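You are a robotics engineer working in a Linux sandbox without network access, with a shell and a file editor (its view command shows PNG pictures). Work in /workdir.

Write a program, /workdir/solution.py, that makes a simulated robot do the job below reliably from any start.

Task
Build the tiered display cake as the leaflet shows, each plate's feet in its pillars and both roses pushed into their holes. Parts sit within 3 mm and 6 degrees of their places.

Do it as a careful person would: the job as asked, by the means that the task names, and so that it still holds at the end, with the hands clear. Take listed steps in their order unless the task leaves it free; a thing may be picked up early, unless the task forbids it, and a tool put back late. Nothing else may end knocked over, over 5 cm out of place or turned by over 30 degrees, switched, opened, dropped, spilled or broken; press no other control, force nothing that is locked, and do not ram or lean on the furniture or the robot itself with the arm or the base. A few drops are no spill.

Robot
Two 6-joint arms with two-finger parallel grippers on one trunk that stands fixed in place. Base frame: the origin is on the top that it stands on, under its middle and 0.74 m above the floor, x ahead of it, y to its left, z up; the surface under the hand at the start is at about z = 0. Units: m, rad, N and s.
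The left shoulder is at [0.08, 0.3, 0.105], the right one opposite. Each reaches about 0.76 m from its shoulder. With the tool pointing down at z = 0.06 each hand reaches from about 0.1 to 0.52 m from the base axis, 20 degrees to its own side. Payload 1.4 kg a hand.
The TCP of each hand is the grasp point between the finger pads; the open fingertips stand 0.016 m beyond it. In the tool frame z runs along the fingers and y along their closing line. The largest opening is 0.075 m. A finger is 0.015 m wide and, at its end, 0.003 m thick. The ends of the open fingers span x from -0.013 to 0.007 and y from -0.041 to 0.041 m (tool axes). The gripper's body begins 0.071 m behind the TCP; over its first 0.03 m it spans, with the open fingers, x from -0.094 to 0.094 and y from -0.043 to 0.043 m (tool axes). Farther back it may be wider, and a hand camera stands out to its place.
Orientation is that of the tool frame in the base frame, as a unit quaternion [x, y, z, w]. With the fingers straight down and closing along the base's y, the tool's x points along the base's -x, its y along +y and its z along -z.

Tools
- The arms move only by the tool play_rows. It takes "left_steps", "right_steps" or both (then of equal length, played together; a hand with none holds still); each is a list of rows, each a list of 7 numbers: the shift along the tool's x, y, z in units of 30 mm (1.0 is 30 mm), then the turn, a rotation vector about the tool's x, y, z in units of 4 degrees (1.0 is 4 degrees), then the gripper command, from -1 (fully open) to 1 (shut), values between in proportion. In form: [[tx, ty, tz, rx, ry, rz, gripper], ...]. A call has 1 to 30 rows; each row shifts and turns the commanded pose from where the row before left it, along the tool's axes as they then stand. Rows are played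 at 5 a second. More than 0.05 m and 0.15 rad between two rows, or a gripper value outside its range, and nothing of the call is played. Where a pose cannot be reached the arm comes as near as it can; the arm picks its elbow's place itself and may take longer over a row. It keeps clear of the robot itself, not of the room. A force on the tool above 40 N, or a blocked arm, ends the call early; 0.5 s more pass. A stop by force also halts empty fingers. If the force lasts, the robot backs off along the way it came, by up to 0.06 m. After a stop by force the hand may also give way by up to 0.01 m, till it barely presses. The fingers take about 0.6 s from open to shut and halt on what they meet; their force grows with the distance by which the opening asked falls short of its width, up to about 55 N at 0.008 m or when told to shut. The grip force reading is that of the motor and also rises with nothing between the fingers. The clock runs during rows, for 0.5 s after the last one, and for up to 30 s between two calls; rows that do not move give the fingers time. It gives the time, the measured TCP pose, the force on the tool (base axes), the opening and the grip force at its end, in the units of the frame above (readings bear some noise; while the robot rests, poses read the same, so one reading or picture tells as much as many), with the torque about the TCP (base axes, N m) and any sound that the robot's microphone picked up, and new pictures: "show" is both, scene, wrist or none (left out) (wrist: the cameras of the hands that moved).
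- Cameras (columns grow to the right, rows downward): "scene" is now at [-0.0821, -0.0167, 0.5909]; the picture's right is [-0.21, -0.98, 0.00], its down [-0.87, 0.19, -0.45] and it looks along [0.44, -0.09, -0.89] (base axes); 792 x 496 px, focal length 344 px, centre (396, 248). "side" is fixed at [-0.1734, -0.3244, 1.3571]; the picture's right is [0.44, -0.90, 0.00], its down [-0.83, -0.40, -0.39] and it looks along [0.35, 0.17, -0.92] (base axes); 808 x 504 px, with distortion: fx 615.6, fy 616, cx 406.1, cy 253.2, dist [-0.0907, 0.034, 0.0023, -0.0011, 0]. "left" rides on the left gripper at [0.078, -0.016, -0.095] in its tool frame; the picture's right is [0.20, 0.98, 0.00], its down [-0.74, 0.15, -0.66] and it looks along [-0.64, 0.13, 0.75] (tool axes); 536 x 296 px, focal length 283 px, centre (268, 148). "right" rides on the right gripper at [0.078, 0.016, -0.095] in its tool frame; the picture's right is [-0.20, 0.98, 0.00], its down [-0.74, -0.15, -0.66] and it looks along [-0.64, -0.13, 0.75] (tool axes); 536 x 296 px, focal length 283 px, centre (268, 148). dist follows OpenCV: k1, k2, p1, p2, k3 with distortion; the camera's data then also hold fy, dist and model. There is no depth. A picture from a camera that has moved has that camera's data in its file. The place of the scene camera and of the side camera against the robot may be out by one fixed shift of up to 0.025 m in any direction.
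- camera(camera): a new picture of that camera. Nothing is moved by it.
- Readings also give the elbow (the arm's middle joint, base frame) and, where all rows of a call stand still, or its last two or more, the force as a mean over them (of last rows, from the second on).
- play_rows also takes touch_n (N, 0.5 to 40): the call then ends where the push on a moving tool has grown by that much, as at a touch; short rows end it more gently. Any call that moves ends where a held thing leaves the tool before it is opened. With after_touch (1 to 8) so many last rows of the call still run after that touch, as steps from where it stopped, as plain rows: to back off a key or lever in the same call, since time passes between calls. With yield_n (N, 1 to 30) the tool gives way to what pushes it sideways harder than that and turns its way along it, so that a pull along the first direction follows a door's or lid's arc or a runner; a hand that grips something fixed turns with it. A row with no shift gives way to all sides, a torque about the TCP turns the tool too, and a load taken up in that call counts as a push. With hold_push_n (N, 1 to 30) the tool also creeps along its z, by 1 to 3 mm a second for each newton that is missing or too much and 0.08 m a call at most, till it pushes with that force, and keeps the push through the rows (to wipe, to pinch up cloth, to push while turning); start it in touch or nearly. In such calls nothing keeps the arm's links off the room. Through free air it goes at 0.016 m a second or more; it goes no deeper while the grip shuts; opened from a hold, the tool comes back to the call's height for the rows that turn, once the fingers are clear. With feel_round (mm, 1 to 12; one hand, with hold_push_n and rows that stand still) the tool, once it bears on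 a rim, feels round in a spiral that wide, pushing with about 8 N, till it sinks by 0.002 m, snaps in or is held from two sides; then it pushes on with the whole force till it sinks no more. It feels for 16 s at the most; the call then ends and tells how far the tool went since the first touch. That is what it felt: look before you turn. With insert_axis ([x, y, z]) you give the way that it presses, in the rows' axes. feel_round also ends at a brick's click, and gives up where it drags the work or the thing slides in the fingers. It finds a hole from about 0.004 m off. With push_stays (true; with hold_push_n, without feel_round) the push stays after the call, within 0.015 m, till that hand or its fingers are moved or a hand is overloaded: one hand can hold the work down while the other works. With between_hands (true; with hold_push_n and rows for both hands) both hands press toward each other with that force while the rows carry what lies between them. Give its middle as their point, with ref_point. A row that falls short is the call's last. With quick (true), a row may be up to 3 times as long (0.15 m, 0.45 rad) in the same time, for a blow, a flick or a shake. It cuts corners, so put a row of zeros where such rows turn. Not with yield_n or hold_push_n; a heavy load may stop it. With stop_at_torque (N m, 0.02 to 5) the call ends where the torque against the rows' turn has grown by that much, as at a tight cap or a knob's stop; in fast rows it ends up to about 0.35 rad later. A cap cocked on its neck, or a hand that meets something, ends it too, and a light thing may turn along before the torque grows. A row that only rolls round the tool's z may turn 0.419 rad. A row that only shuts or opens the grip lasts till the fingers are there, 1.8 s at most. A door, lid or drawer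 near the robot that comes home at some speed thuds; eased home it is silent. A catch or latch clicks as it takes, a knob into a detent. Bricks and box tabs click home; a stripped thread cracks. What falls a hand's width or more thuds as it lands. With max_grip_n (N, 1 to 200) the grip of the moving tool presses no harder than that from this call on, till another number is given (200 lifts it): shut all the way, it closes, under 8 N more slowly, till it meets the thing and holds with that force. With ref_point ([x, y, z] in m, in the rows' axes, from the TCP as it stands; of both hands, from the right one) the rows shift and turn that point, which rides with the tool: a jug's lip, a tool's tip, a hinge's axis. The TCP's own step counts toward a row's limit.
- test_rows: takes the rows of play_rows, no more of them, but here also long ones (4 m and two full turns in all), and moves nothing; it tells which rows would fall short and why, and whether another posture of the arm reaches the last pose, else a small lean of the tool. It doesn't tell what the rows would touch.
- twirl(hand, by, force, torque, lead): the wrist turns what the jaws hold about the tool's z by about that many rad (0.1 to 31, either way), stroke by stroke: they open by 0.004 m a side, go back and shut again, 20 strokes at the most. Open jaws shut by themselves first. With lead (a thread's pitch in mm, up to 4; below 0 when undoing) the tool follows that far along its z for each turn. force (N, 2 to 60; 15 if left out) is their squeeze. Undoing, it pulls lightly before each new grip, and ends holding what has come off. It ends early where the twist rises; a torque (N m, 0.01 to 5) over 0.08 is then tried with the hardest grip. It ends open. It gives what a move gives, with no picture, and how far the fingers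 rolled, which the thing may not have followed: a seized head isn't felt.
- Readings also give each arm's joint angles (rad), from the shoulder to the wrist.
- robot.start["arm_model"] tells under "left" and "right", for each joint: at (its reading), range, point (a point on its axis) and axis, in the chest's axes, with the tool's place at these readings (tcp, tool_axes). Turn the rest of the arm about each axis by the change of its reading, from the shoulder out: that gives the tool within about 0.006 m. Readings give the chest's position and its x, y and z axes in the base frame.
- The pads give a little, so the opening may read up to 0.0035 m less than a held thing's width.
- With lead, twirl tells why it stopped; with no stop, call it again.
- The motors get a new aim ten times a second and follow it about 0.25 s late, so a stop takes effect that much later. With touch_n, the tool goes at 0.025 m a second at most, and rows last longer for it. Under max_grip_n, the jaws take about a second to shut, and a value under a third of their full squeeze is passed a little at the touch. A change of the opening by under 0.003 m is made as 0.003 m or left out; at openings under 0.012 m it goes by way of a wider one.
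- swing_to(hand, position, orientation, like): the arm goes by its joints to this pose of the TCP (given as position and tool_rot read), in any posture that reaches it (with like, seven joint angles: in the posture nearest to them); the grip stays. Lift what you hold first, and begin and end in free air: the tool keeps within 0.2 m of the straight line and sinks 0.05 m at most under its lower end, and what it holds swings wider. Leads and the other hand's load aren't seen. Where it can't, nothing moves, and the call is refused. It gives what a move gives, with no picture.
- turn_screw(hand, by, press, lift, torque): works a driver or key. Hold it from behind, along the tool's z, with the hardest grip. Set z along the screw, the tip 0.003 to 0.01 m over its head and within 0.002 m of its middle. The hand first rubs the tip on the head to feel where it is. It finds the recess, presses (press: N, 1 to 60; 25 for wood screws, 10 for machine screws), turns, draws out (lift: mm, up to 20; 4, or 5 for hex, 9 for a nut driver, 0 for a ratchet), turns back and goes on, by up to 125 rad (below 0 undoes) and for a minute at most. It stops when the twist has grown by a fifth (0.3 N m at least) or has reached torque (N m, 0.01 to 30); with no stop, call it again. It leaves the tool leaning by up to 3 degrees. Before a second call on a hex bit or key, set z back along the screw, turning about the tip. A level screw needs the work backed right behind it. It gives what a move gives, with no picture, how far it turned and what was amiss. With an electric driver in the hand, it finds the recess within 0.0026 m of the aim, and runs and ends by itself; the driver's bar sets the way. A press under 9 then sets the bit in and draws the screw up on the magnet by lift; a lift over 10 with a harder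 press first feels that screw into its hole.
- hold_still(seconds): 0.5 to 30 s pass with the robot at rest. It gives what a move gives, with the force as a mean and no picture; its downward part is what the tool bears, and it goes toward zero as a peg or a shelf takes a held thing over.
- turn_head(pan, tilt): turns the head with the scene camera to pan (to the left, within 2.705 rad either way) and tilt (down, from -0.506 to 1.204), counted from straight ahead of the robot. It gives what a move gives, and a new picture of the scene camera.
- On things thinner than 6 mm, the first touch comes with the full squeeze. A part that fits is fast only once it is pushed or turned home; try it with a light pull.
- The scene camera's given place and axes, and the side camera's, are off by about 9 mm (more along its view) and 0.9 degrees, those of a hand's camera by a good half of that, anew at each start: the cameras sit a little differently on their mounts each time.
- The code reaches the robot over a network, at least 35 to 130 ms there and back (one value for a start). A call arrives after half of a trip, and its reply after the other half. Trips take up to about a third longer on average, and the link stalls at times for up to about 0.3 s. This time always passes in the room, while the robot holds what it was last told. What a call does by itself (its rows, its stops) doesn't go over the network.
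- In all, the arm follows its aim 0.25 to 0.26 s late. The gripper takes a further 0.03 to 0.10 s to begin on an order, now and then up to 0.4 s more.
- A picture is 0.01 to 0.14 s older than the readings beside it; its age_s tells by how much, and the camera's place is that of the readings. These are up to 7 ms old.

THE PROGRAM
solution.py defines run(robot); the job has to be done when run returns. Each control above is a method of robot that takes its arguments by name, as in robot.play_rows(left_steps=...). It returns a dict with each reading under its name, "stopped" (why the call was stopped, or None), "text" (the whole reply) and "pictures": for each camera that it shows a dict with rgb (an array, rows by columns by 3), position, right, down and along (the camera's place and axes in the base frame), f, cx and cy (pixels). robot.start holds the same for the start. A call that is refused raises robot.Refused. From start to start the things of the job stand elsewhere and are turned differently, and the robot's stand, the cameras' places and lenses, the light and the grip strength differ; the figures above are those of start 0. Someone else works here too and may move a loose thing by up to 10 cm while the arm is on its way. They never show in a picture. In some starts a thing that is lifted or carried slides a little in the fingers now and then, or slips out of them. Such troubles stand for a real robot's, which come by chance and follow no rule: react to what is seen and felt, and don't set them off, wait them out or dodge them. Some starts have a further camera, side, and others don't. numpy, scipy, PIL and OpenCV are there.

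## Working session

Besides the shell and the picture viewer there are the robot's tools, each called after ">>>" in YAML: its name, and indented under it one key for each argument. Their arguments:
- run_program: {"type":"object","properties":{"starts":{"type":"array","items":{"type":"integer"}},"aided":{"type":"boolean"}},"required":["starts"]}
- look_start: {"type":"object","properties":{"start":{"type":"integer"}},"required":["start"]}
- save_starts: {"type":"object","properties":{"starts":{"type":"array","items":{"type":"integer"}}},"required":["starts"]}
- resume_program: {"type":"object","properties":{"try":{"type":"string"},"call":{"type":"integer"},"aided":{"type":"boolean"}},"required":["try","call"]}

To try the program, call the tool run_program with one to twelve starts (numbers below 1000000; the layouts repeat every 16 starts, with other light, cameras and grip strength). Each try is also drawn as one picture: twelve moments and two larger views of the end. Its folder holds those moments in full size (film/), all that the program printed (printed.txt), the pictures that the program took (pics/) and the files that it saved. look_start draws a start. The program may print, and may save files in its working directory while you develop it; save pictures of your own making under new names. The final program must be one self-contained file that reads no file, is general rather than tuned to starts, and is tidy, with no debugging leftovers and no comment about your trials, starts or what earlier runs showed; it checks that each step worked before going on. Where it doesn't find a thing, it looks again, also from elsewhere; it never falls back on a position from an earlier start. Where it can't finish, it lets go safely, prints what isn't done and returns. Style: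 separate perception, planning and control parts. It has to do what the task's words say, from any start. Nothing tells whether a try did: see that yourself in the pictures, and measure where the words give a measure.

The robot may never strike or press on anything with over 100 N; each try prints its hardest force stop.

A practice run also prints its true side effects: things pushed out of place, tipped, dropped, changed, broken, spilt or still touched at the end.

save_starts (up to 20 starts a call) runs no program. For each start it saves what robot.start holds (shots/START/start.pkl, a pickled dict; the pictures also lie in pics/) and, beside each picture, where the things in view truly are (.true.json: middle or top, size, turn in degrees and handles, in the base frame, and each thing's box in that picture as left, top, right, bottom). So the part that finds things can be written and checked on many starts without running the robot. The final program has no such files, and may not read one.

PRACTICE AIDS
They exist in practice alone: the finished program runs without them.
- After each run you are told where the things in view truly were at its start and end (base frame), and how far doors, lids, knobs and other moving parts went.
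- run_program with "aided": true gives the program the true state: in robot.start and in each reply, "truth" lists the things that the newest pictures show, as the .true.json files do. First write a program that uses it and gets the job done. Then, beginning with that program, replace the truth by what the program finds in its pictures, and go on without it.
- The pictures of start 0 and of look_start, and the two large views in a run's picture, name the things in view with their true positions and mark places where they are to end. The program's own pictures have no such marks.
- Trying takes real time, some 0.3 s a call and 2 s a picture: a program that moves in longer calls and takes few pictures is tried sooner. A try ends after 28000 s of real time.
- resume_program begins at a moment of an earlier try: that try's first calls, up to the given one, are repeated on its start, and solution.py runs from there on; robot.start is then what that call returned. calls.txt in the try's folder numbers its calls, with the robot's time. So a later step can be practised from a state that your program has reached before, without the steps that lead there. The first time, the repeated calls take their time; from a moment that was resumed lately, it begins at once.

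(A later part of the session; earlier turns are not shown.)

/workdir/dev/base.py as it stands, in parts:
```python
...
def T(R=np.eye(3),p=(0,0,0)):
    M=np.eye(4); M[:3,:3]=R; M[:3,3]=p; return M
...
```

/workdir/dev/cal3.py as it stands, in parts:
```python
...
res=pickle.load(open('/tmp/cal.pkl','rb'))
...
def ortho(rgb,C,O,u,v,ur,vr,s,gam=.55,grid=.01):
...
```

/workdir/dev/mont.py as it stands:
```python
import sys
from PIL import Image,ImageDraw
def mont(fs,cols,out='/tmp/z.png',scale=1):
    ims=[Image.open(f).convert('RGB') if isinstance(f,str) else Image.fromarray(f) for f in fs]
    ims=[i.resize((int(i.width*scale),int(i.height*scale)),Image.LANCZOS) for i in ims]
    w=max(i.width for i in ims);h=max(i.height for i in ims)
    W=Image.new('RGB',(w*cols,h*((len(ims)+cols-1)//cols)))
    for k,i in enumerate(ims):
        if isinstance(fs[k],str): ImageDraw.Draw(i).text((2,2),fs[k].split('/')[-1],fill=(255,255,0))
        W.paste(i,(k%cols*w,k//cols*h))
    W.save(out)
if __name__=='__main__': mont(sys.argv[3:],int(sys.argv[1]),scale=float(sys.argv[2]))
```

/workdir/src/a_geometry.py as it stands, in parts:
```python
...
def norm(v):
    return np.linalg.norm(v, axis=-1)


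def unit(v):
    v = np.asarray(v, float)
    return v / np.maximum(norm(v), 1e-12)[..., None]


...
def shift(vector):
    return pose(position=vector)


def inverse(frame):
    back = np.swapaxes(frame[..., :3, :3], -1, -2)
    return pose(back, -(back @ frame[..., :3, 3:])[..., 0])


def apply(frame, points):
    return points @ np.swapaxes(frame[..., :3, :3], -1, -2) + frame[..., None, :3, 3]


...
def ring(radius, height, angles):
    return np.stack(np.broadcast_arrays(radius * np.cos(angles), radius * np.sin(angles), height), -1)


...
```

View /tmp/z1.png

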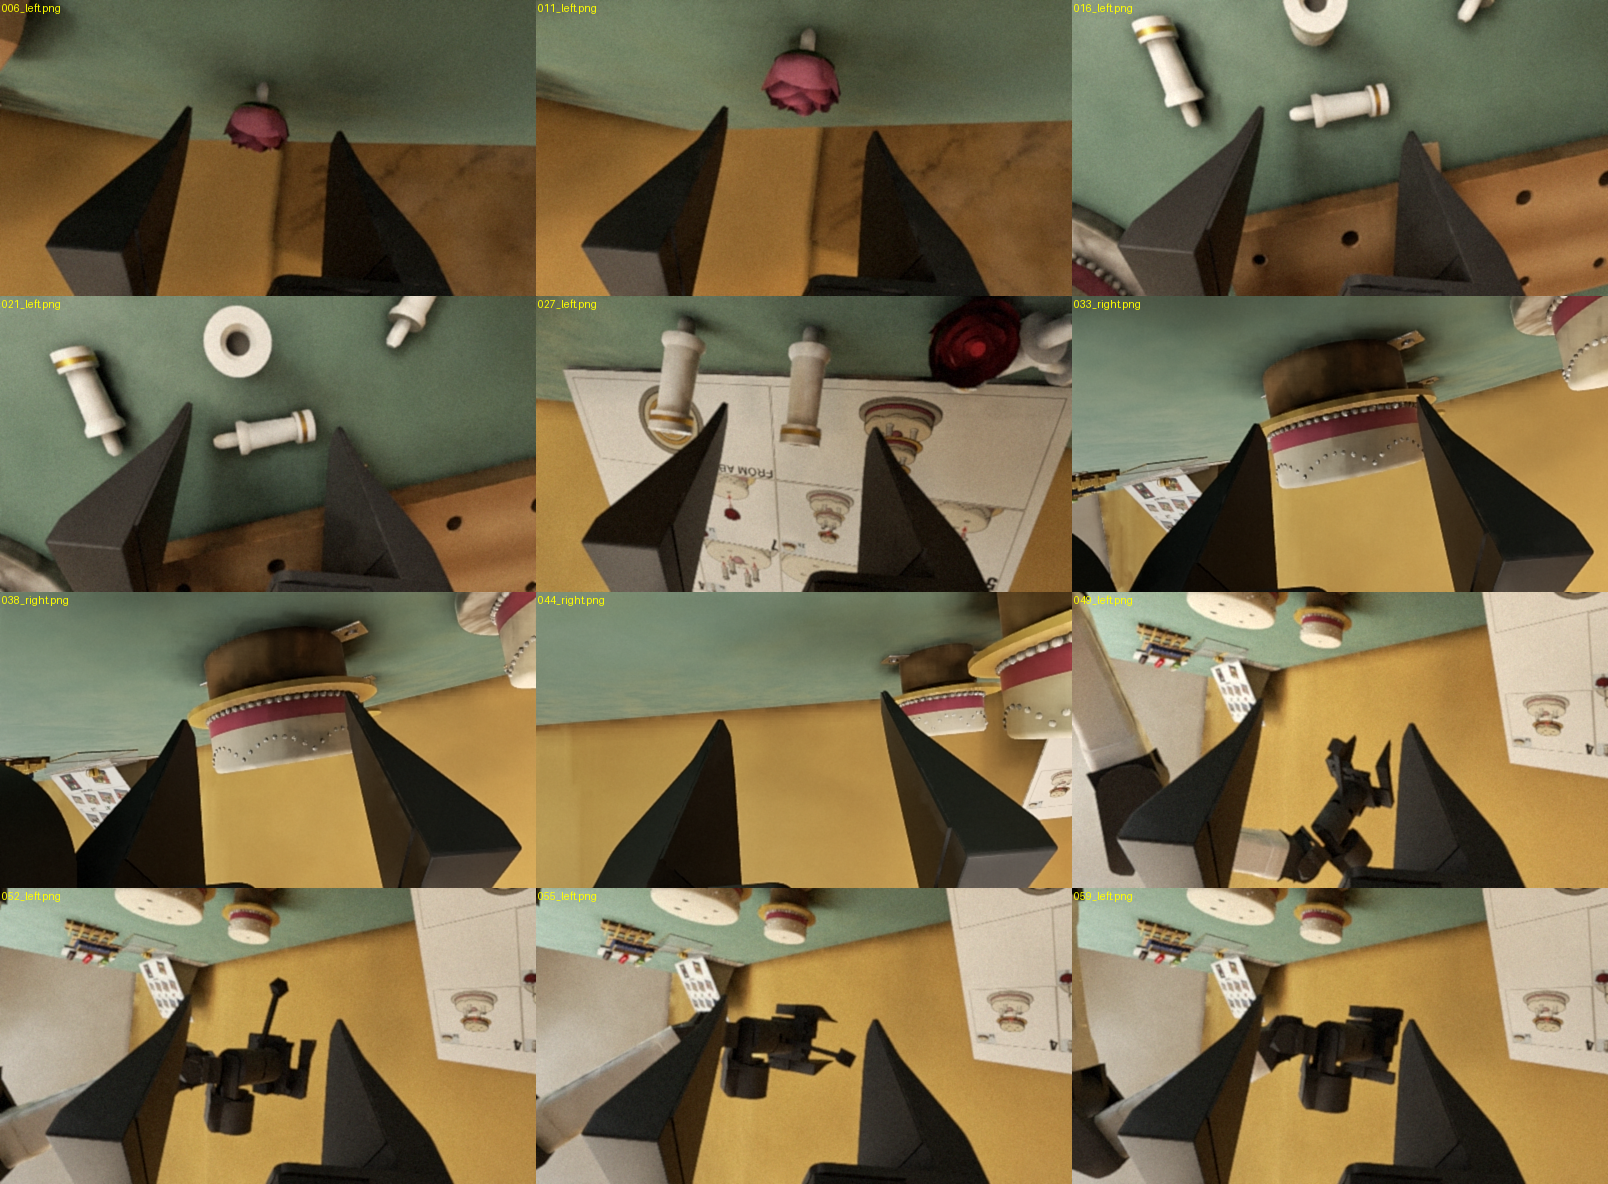

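View /tmp/z.png

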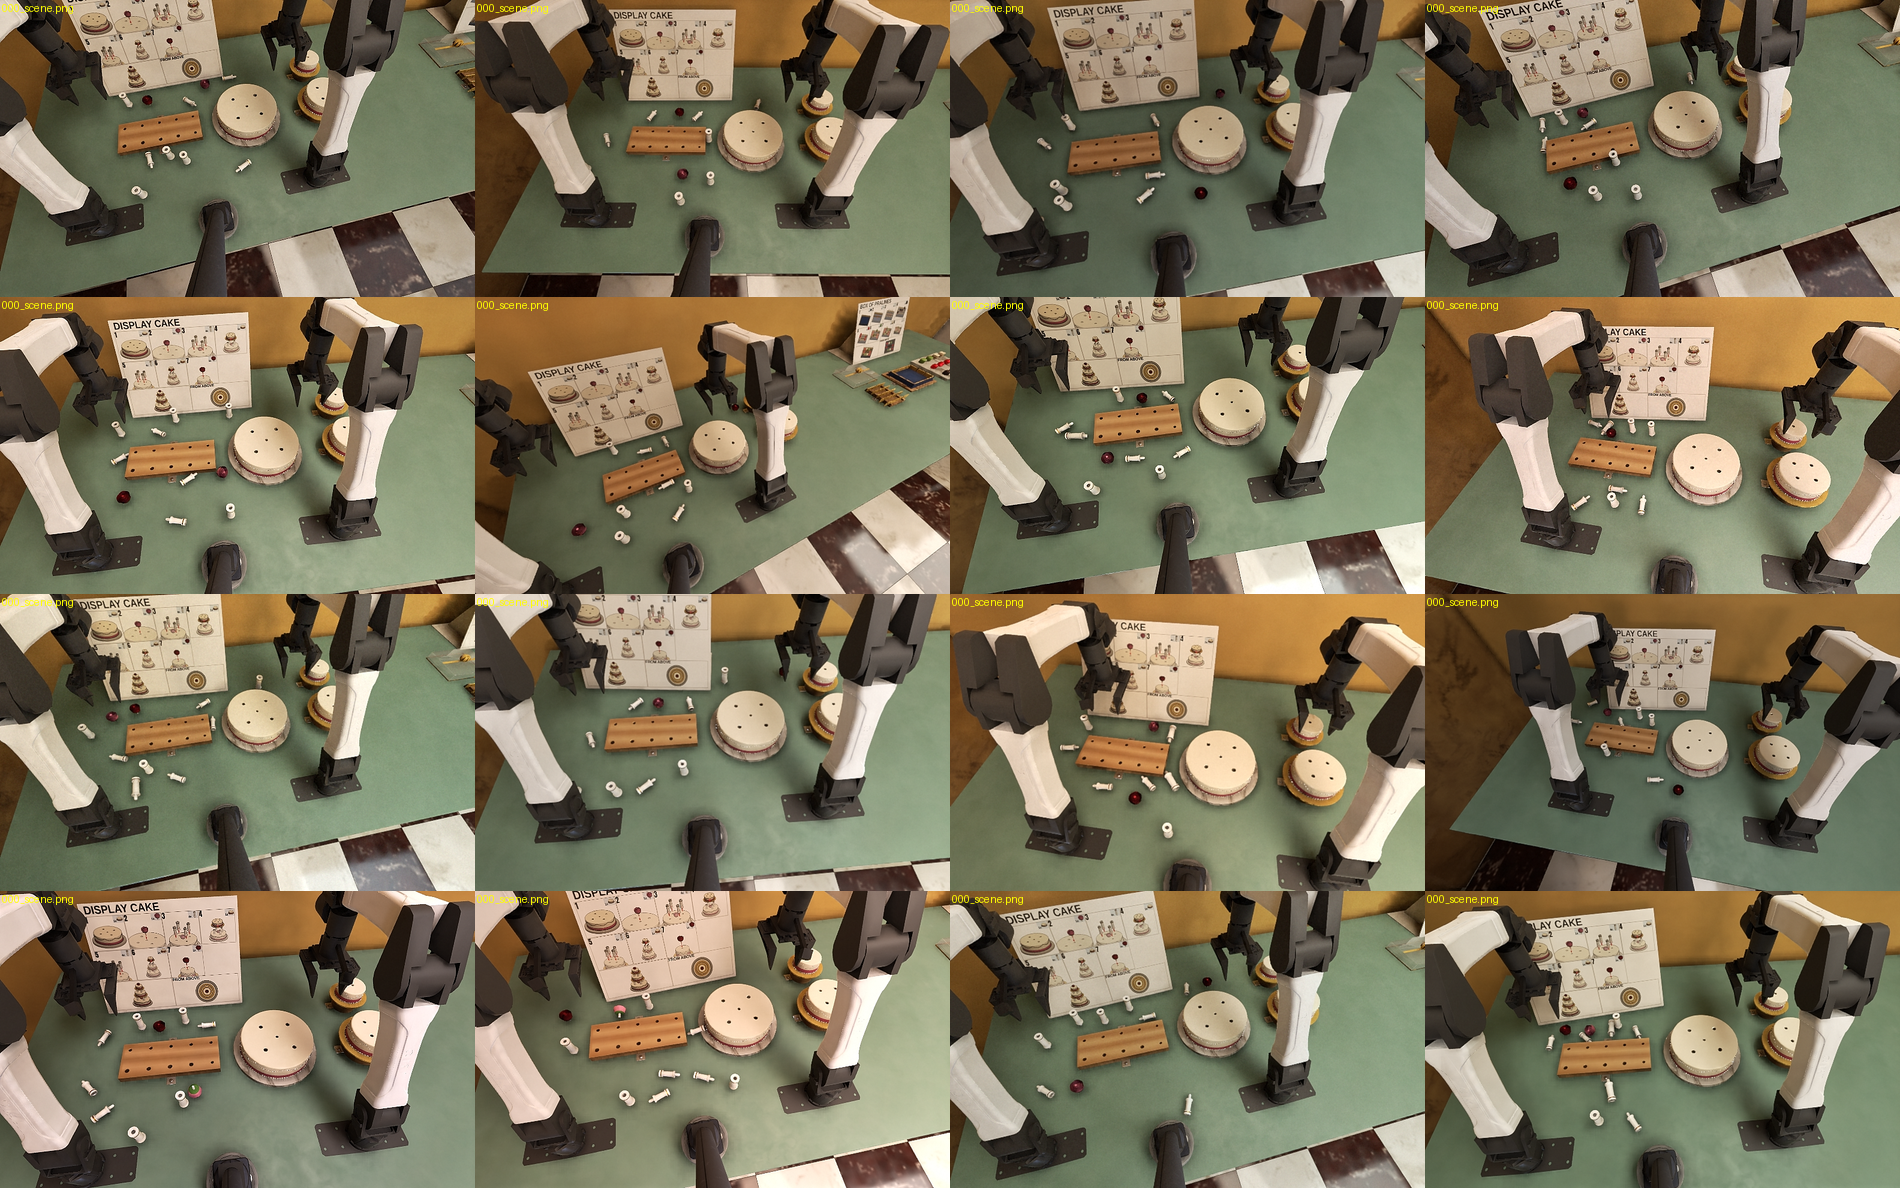

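```bash
cd /workdir; python3 - <<'E'
import pickle,sys
sys.path.insert(0,'dev')
from mont import mont
import numpy as np
L=pickle.load(open('runs/004_start7/log.pkl','rb'))
c=[l for l in L if l['tag']=='cal']
print(set(l['tag'] for l in L))
F=[l for l in pickle.load(open('runs/006_start7/log.pkl','rb')) if l['tag']=='fing']
print([(l['cam'],l['last'][l['cam']+'_width']) for l in F])
mont([c[i]['pic']['rgb'] for i in (0,7,15,28,45,66)]+[F[i]['pic']['rgb'] for i in (0,3,5,6,9,11)],3)
print({k:v for k,v in c[0]['pic'].items() if k!='rgb'})
E
```

```text
{'', 'cal'}
[('left', 0.075), ('left', 0.0561), ('left', 0.038), ('left', 0.0189), ('left', 0.0), ('left', 0.075), ('right', 0.075), ('right', 0.0561), ('right', 0.038), ('right', 0.0189), ('right', 0.0), ('right', 0.0748)]
{'position': array([0.1869, 0.0857, 0.2099]), 'right': array([ 0.4641,  0.8172, -0.3418]), 'down': array([ 0.6137, -0.0184,  0.7893]), 'along': array([ 0.6388, -0.5761, -0.51  ]), 'f': 282.8, 'cx': 268.0, 'cy': 148.0, 'age_s': 0.035}
```

View /tmp/z.png

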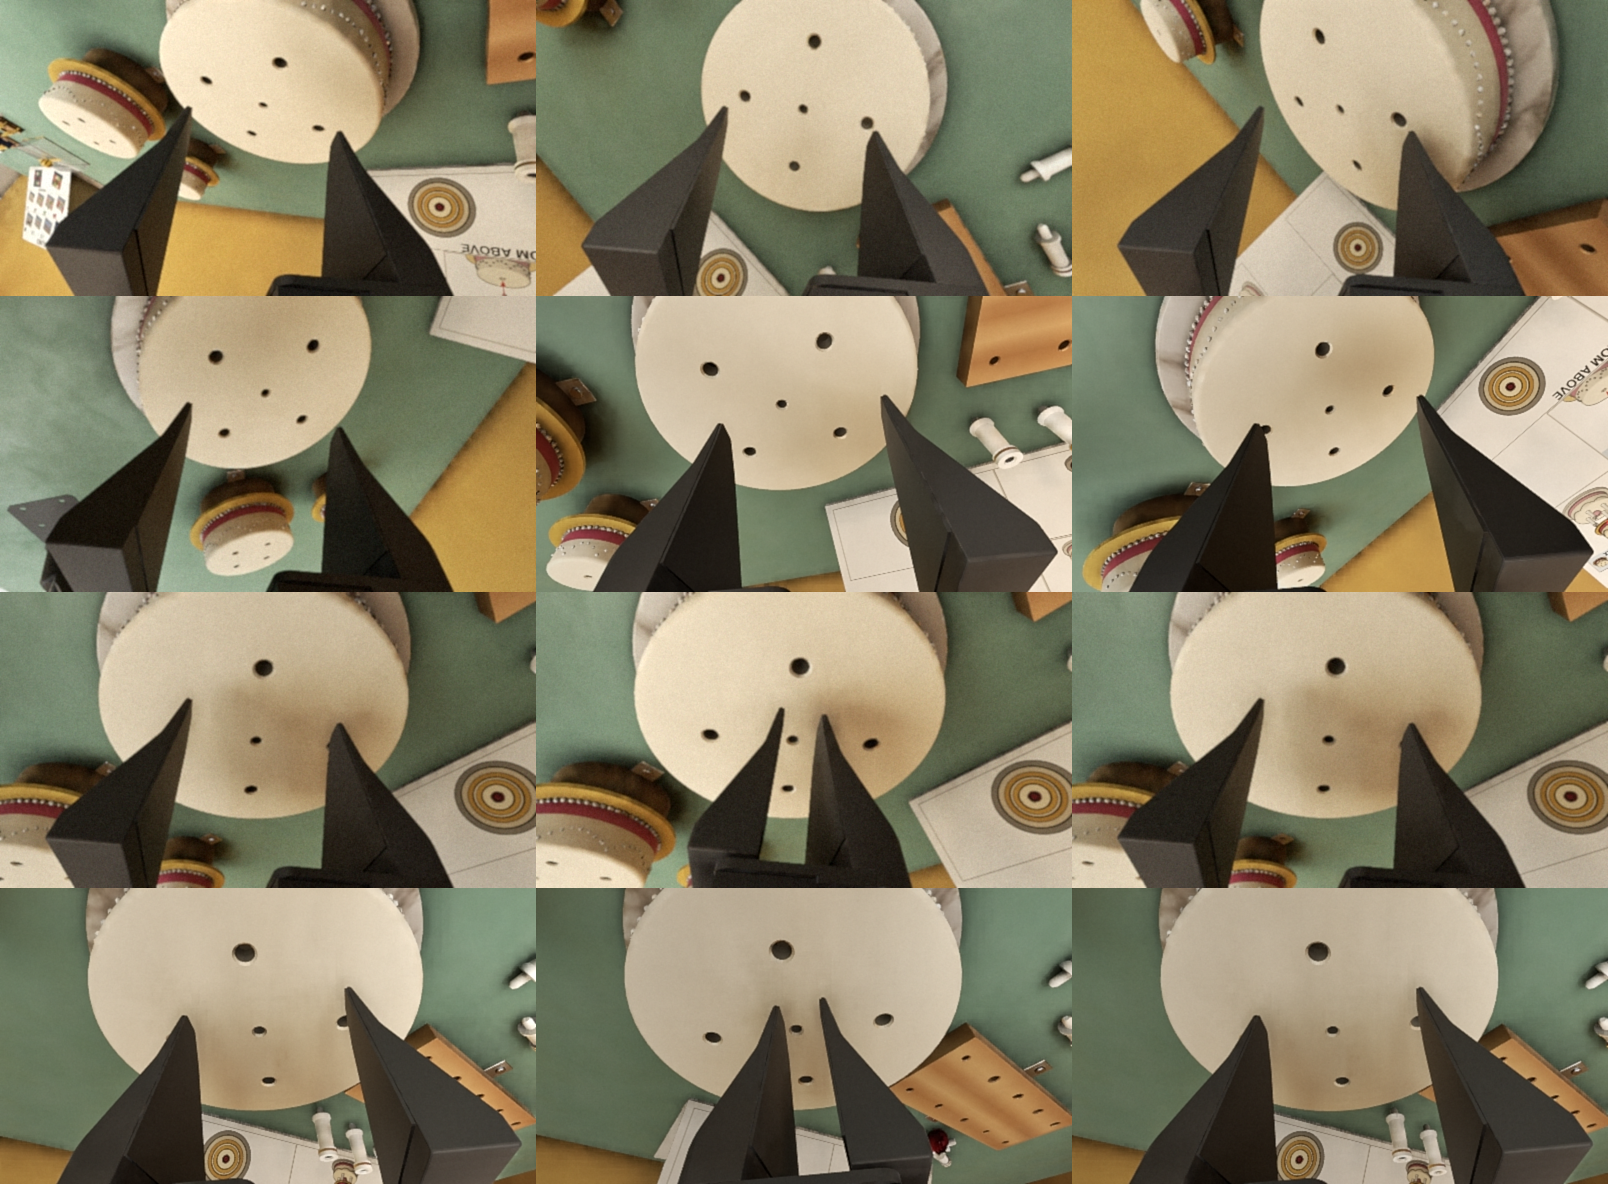

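```bash
cd /workdir; cat > /tmp/o1.py <<'E'
exec(open('/workdir/dev/cal3.py').read())
sys.path.insert(0,'/workdir/dev')
from mont import mont
# unwrap the bottom tier's side on a cylinder r=95 for oblique views
L=[l for l in pickle.load(open('runs/004_start7/log.pkl','rb')) if l['tag']=='cal']
out=res['runs/004_start7']
ims=[]
def find(o):
    for l in L:
        if l['last']['t']==o['last']['t'] and l['cam']==o['h']: return l
O=sorted([o for o in out if o['rms']<.2],key=lambda o:o['C'][2,3]/np.hypot(*o['C'][:2,3]))[:6]
for o in O:
    C=T(p=(0,0,.064))@o['C']; rgb=find(o)['pic']['rgb']
    az=np.arctan2(C[1,3],C[0,3]); d=np.hypot(*C[:2,3]); print(C[:3,3])
    for s in (1,-1):
        a=az+s*np.arccos(.095/d); u=np.array([np.cos(a),np.sin(a),0])
        ims.append(ortho(rgb,C,np.zeros(3),u,np.array([0,0,-1.]),(.075,.125),(-.075,.01),5000))
mont(ims,6)
E
python3 /tmp/o1.py
```

```text
[-0.165   0.0484  0.1837]
[-0.2118  0.032   0.2157]
[-0.1944  0.0149  0.2031]
[-0.0025  0.1653  0.1859]
[-0.1367  0.1414  0.2107]
[-0.1806 -0.058   0.209 ]
```

View /tmp/z.png

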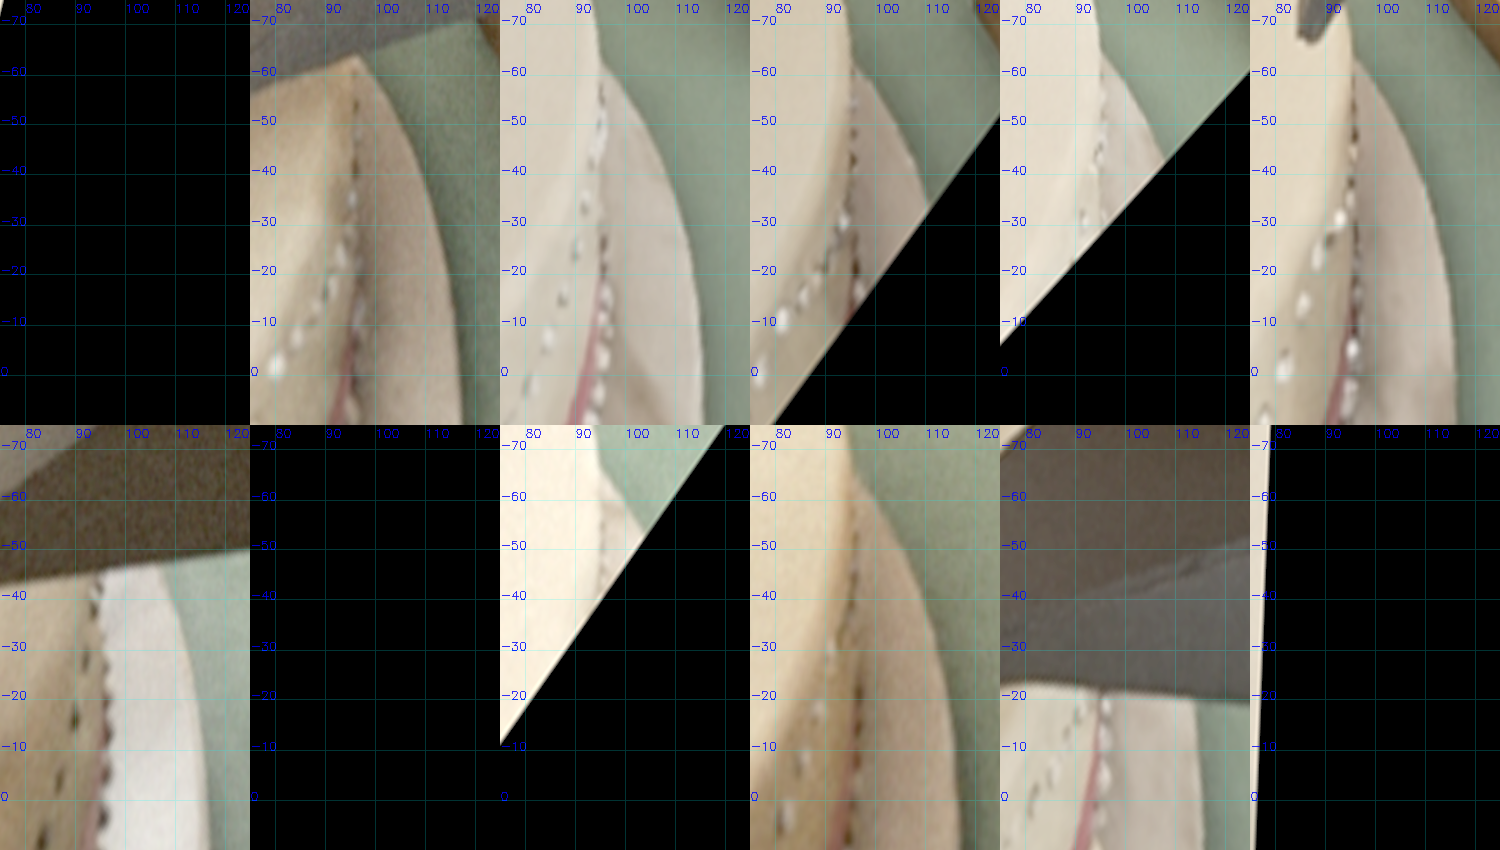

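```bash
cd /workdir; cat > src/b_shapes.py <<'E'


# What a surface looks like. OPEN is whatever lies behind a thing, VAGUE has no one colour.
OPEN, WHITE, CREAM, GOLD, RIBBON, PETAL, DARK, WOOD, MARBLE, TABLE, VAGUE = range(11)


class Shape:
    """A solid of revolution, with holes let into its top and feet set under it.

    A profile lists (radius, height, material of the stretch up to here) in mm, from the
    bottom upward. Height 0 is the face that the part rests on once it is seated.
    """

    def __init__(self, profile, holes=(), feet=()):
        self.profile = MM * np.array(profile, float)[:, :2]
        self.radius, self.top = self.profile.max(0)
        self.holes = np.array([(x * MM, y * MM, self.top) for x, y, _ in holes]).reshape(-1, 3)
        self.feet = np.array([(x * MM, y * MM, 0.0) for x, y in feet]).reshape(-1, 3)
        self.mouths = np.array([(bore + 1.5) * MM for _, _, bore in holes])
        turned = [(np.zeros(3), profile)]
        turned += [(at, [(0, -14, DARK), (bore, -14, DARK), (bore, -1.5, DARK), (bore + 1.5, 0, CREAM)])
                   for at, (_, _, bore) in zip(self.holes, holes)]
        turned += [(at, [(0, -10, GOLD), (2.3, -10, GOLD), (3.7, -7, GOLD), (3.7, 0, GOLD)]) for at in self.feet]
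        cones = np.array([(at[0], at[1], at[2] + z0 * MM, r0 * MM, (r1 - r0) * MM, (z1 - z0 or 0.02) * MM, material, n)
                          for n, (at, points) in enumerate(turned)
                          for (r0, z0, _), (r1, z1, material) in zip(points, points[1:])])
        self.origins, (self.start, self.flare, self.rise) = cones[:, :3], cones[:, 3:6].T
        self.materials, self.pierced = cones[:, 6].astype(int), cones[:, 7] == 0
        self.bottom = self.origins[:, 2].min()
        self.middle = UP * (self.top + self.bottom) / 2
        self.reach = np.hypot(self.radius, (self.top - self.bottom) / 2)

    def cast(self, eye, rays):
        """Distance to, and material of, the first surface along each ray."""
        origin, slope = eye - self.origins, self.flare / self.rise
        radius = self.start + slope * origin[:, 2]
        climb = rays[:, 2:] * slope
        a = (rays[:, :2] ** 2).sum(1, keepdims=True) - climb ** 2
        b = rays[:, :2] @ origin[:, :2].T - radius * climb
        square = b * b - a * ((origin[:, :2] ** 2).sum(1) - radius ** 2)
        distance = (-b - np.sign(self.rise) * np.sqrt(np.abs(square))) / (a + 1e-30)
        share = (origin[:, 2] + distance * rays[:, 2:]) / self.rise
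        distance[(square < 0) | (share < -1e-3) | (share > 1 + 1e-3) | (distance < 0)] = np.inf
        if len(self.holes) and eye[2] > self.top:
            on_top = eye + rays * (self.top - eye[2]) / np.minimum(rays[:, 2:], -1e-9)
            through = (norm(on_top[:, None] - self.holes) < 0.97 * self.mouths).any(1)
            distance[np.ix_(through, self.pierced)] = np.inf
        nearest = distance.min(1)
        return nearest, np.where(np.isfinite(nearest), self.materials[distance.argmin(1)], OPEN)

    def edges(self, eye, spacing):
        """Points where the material changes as seen from the eye, the direction across
        each edge, and the materials before and beyond it."""
        counts = np.where(self.start > 0, np.clip(2 * np.pi * self.start / spacing, 10, 110), 0).astype(int)
        cone = np.repeat(np.arange(len(counts)), counts)
        angle = 2 * np.pi * (np.arange(len(cone)) + 0.3) / counts[cone]
        points = [self.origins[cone] + ring(self.start[cone], 0, angle)]
        tangents = [ring(1, 0, angle + np.pi / 2)]
        origin = eye - self.origins
        cosine = (self.start + self.flare / self.rise * origin[:, 2]) / (norm(origin[:, :2]) + 1e-9)
        counts = np.where(np.abs(cosine) < 1, np.hypot(self.flare, self.rise) / spacing + 0.6, 0).astype(int)
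        cone = np.repeat(np.arange(len(counts)), counts)
        share = (np.arange(len(cone)) % counts[cone] + 0.5) / counts[cone]
        for side in (1, -1):
            angle = np.arctan2(origin[cone, 1], origin[cone, 0]) + side * np.arccos(cosine[cone])
            along = ring(self.flare[cone], self.rise[cone], angle)
            points.append(self.origins[cone] + ring(self.start[cone], 0, angle) + share[:, None] * along)
            tangents.append(along)
        points = np.concatenate(points)
        across = unit(np.cross(points - eye, np.concatenate(tangents)))
        before, beyond = (self.cast(eye, unit(points + side * 6e-5 * across - eye))[1] for side in (-1, 1))
        flip = before == OPEN
        across[flip], before[flip], beyond[flip] = -across[flip], beyond[flip], OPEN
        keep = (before != beyond) & (before != VAGUE) & (beyond != VAGUE)
        return points[keep], across[keep], before[keep], beyond[keep]


def square(half):
    return [(half, half), (-half, half), (-half, -half), (half, -half)]


def pillar_shape(collar, shaft, peg, height):
    return Shape([(0, -13, WHITE), (peg - 1.5, -13, WHITE), (peg, -9, WHITE), (peg, 0, WHITE), (collar, 0, WHITE),
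                  (collar, 3, WHITE), (shaft, 6, WHITE), (shaft, height - 10, WHITE), (collar, height - 10, WHITE),
                  (collar, height - 7.5, WHITE), (collar, height - 4.5, GOLD), (collar, height, WHITE),
                  (5.5, height, WHITE), (4, height - 2.5, WHITE), (4, height - 11, DARK), (0, height - 11, DARK)])


def tier_shape(plate, plate_material, thick, cake, height, holes, feet=()):
    return Shape([(0, 0, plate_material), (plate, 0, plate_material), (plate, thick, plate_material),
                  (cake + 2.5, thick, plate_material), (cake + 2.5, thick + 3, VAGUE), (cake, thick + 5, VAGUE),
                  (cake, thick + 15, RIBBON), (cake, height - 3, CREAM), (cake - 3, height, CREAM),
                  (0, height, CREAM)], holes, feet)


TALL = pillar_shape(11, 8, 4, 50)
SHORT = pillar_shape(9, 6.8, 3.7, 40)
ROSE = Shape([(0, -12, WHITE), (1.5, -12, WHITE), (3, -8, WHITE), (3, 0, WHITE), (10, 0, VAGUE), (12.5, 3, VAGUE),
              (15.5, 8, PETAL), (16.5, 17, PETAL), (11, 22, PETAL), (4, 25, PETAL), (0, 25, PETAL)])
BOTTOM = tier_shape(115, MARBLE, 4, 95, 64, [(x, y, 4.5) for x, y in square(36.8)] + [(0, 0, 3.3)])
MIDDLE = tier_shape(78, GOLD, 4, 60, 45, [(x, y, 4.2) for x, y in square(21.2)], square(36.8))
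TOP = tier_shape(55, GOLD, 4, 40, 39, [(0, 0, 3.3)], square(21.2))


@dataclass(eq=False)
class Thing:
    """A part of the cake where it was last seen."""
    shape: Shape
    frame: np.ndarray
    name: str = ""
    score: float = 0.0

    @property
    def axis(self):
        return self.frame[:3, 2]

    @property
    def centre(self):
        return self.at(self.shape.middle)

    def at(self, point):
        return self.frame[:3, :3] @ point + self.frame[:3, 3]

    def cast(self, eye, rays):
        back = inverse(self.frame)
        return self.shape.cast(apply(back, eye[None])[0], rays @ back[:3, :3].T)
E
cat > dev/lib.py <<'E'
import glob,pickle,sys,time,json
sys.path.insert(0,'/workdir/dev')
for _f in sorted(glob.glob('/workdir/src/*.py')): exec(compile(open(_f).read(),_f,'exec'))
np.set_printoptions(precision=3,suppress=True,linewidth=200)
from mont import mont
E
cat > /tmp/c1.py <<'E'
exec(open('/workdir/dev/lib.py').read())
res=pickle.load(open('/tmp/cal.pkl','rb'))
things=[Thing(BOTTOM,shift([.31,-.05,0])),Thing(MIDDLE,shift([.29,-.3,.045])),Thing(TOP,shift([.455,-.305,.045]))]
names='OPEN WHITE CREAM GOLD RIBBON PETAL DARK WOOD MARBLE TABLE VAGUE'.split()
for run,out in res.items():
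  L=[l for l in pickle.load(open(run+'/log.pkl','rb')) if l['tag']=='cal']
  for h in HANDS:
    acc={}
    for o in [o for o in out if o['h']==h and o['rms']<.2][::3]:
        l=[l for l in L if l['last']['t']==o['last']['t'] and l['cam']==h][0]
        C=shift([.31,-.05,.064])@o['C']; rgb=cv2.GaussianBlur(l['pic']['rgb'].astype(np.float32),(0,0),.7)[::2,::2]
        v,u=np.mgrid[0:296:2,0:536:2]; rays=unit(np.c_[(u.ravel()-267.5)/282.8,(v.ravel()-147.5)/282.8,np.ones(u.size)])@C[:3,:3].T
        D,M=zip(*[t.cast(C[:3,3],rays) for t in things]); m=np.array(M)[np.argmin(D,0),np.arange(u.size)].reshape(u.shape)
        for k in (CREAM,GOLD,RIBBON,MARBLE,DARK):
            s=ndimage.binary_erosion(m==k,iterations=1 if k!=CREAM else 3)&(v<100); acc.setdefault(k,[]).append(rgb[s])
        s=(m==0)&(rgb[...,1]>rgb[...,0]*1.0)&(v<100); acc.setdefault(TABLE,[]).append(rgb[s])
    print(run,h)
    for k,a in acc.items():
        a=np.concatenate(a)+4
        print('  ',names[k].ljust(7),*[np.percentile(x,[5,50,95]).round(2) for x in (np.log(a[:,0]/a[:,1]),np.log(a[:,1]/a[:,2]))],np.percentile(a[:,1],[5,50,95]).round())
E
python3 /tmp/c1.py
```

```text
runs/004_start7 left
   CREAM   [0.07 0.09 0.18] [0.14 0.19 0.31] [140. 200. 230.]
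   GOLD    [0.19 0.28 0.4 ] [0.59 0.76 0.95] [ 87. 129. 175.]
   RIBBON  [0.25 0.82 1.02] [-0.09  0.15  0.45] [32. 48. 98.]
   MARBLE  [0.06 0.11 0.21] [0.09 0.15 0.29] [ 93. 141. 195.]Traceback (most recent call last):
  File "/tmp/c1.py", line 20, in <module>
    print('  ',names[k].ljust(7),*[np.percentile(x,[5,50,95]).round(2) for x in (np.log(a[:,0]/a[:,1]),np.log(a[:,1]/a[:,2]))],np.percentile(a[:,1],[5,50,95]).round())
                                   ~~~~~~~~~~~~~^^^^^^^^^^^^^
    return _quantile_unchecked(
        a, q, axis, out, overwrite_input, method, keepdims, weights)
    return _ureduce(a,
                    func=_quantile_ureduce_func,
    ...<5 lines>...
                    overwrite_input=overwrite_input,
                    method=method)
    r = func(a, **kwargs)
    result = _quantile(arr,
                       quantiles=q,
    ...<2 lines>...
                       out=out,
                       weights=wgt)
    slices_having_nans = np.isnan(arr[-1, ...])
                                  ~~~^^^^^^^^^
IndexError: index -1 is out of bounds for axis 0 with size 0
```

```bash
cd /workdir; sed -i 's/(CREAM,GOLD,RIBBON,MARBLE,DARK)/(CREAM,GOLD,RIBBON,MARBLE)/' /tmp/c1.py; python3 /tmp/c1.py; cat > /tmp/c2.py <<'E'
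exec(open('/workdir/dev/lib.py').read())
for s in range(16):
    st=pickle.load(open(f'shots/{s}/start.pkl','rb')); o=[]
    for c in ('scene','left','right'):
        a=cv2.GaussianBlur(st['pictures'][c]['rgb'].astype(np.float32),(0,0),1).reshape(-1,3)+4
        u,v=np.log(a[:,0]/a[:,1]),np.log(a[:,1]/a[:,2]); m=(u<0.0)&(v>.05)&(a[:,1]>40)
        o.append(f'{c} {m.mean():.2f} {np.median(u[m]):.2f} {np.median(v[m]):.2f} {np.median(a[m,1]):.0f}')
    print(s,' | '.join(o))
ims=[]
for f in ['runs/005_start7/pics/016_left.png','runs/005_start7/pics/027_left.png','runs/005_start7/pics/011_left.png','runs/006_start7/pics/022_right.png']:
    rgb=cv2.imread(f)[...,::-1]; a=cv2.GaussianBlur(rgb.astype(np.float32),(0,0),.8)+4
    u,v=np.log(a[...,0]/a[...,1]),np.log(a[...,1]/a[...,2])
    cm=lambda x,lo,hi: cv2.applyColorMap((np.clip((x-lo)/(hi-lo),0,1)*255).astype('uint8'),cv2.COLORMAP_TURBO)[...,::-1]
    ims+=[rgb.copy(),cm(u,-.3,.5).copy(),cm(v,-.2,.6).copy()]
mont(ims,3)
E
python3 /tmp/c2.py
```

```text
runs/004_start7 left
   CREAM   [0.07 0.09 0.18] [0.14 0.19 0.31] [140. 200. 230.]
   GOLD    [0.19 0.28 0.4 ] [0.59 0.76 0.95] [ 87. 129. 175.]
   RIBBON  [0.25 0.82 1.02] [-0.09  0.15  0.45] [32. 48. 98.]
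   MARBLE  [0.06 0.11 0.21] [0.09 0.15 0.29] [ 93. 141. 195.]
   TABLE   [-0.14 -0.11 -0.06] [0.18 0.24 0.3 ] [ 81. 124. 161.]
runs/004_start7 right
   CREAM   [0.07 0.08 0.11] [0.13 0.15 0.22] [163. 194. 215.]
0 scene 0.43 -0.09 0.26 114 | left 0.49 -0.06 0.27 93 | right 0.50 -0.06 0.29 93
1 scene 0.38 -0.07 0.28 117 | left 0.50 -0.11 0.29 75 | right 0.49 -0.07 0.29 107
2 scene 0.45 -0.11 0.22 101 | left 0.53 -0.04 0.31 63 | right 0.50 -0.08 0.26 74
3 scene 0.46 -0.10 0.23 115 | left 0.46 -0.06 0.28 92 | right 0.46 -0.08 0.27 104
4 scene 0.43 -0.08 0.24 142 | left 0.50 -0.06 0.29 109 | right 0.43 -0.04 0.29 125
5 scene 0.35 -0.05 0.28 117 | left 0.40 -0.03 0.32 88 | right 0.44 -0.10 0.28 104
6 scene 0.44 -0.10 0.26 131 | left 0.40 -0.11 0.26 104 | right 0.51 -0.07 0.31 112
7 scene 0.35 -0.06 0.23 138 | left 0.45 -0.11 0.25 107 | right 0.61 -0.12 0.22 129
8 scene 0.44 -0.13 0.25 129 | left 0.30 -0.03 0.33 91 | right 0.53 -0.10 0.29 100
9 scene 0.47 -0.10 0.22 131 | left 0.49 -0.09 0.25 100 | right 0.55 -0.06 0.27 110
10 scene 0.35 -0.05 0.29 122 | left 0.40 -0.06 0.30 102 | right 0.62 -0.08 0.27 125
11 scene 0.34 -0.15 0.19 108 | left 0.42 -0.15 0.24 72 | right 0.62 -0.13 0.22 100
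12 scene 0.41 -0.07 0.18 124 | left 0.45 -0.12 0.25 84 | right 0.55 -0.08 0.25 96
13 scene 0.40 -0.03 0.23 151 | left 0.49 -0.05 0.27 112 | right 0.25 -0.01 0.29 135
14 scene 0.45 -0.12 0.23 133 | left 0.40 -0.06 0.31 103 | right 0.47 -0.08 0.26 125
15 scene 0.41 -0.14 0.24 128 | left 0.38 -0.12 0.27 99 | right 0.54 -0.09 0.30 106Traceback (most recent call last):
  File "/tmp/c1.py", line 20, in <module>
    print('  ',names[k].ljust(7),*[np.percentile(x,[5,50,95]).round(2) for x in (np.log(a[:,0]/a[:,1]),np.log(a[:,1]/a[:,2]))],np.percentile(a[:,1],[5,50,95]).round())
                                   ~~~~~~~~~~~~~^^^^^^^^^^^^^
    return _quantile_unchecked(
        a, q, axis, out, overwrite_input, method, keepdims, weights)
    return _ureduce(a,
                    func=_quantile_ureduce_func,
    ...<5 lines>...
                    overwrite_input=overwrite_input,
                    method=method)
    r = func(a, **kwargs)
    result = _quantile(arr,
                       quantiles=q,
    ...<2 lines>...
                       out=out,
                       weights=wgt)
    slices_having_nans = np.isnan(arr[-1, ...])
                                  ~~~^^^^^^^^^
IndexError: index -1 is out of bounds for axis 0 with size 0
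```

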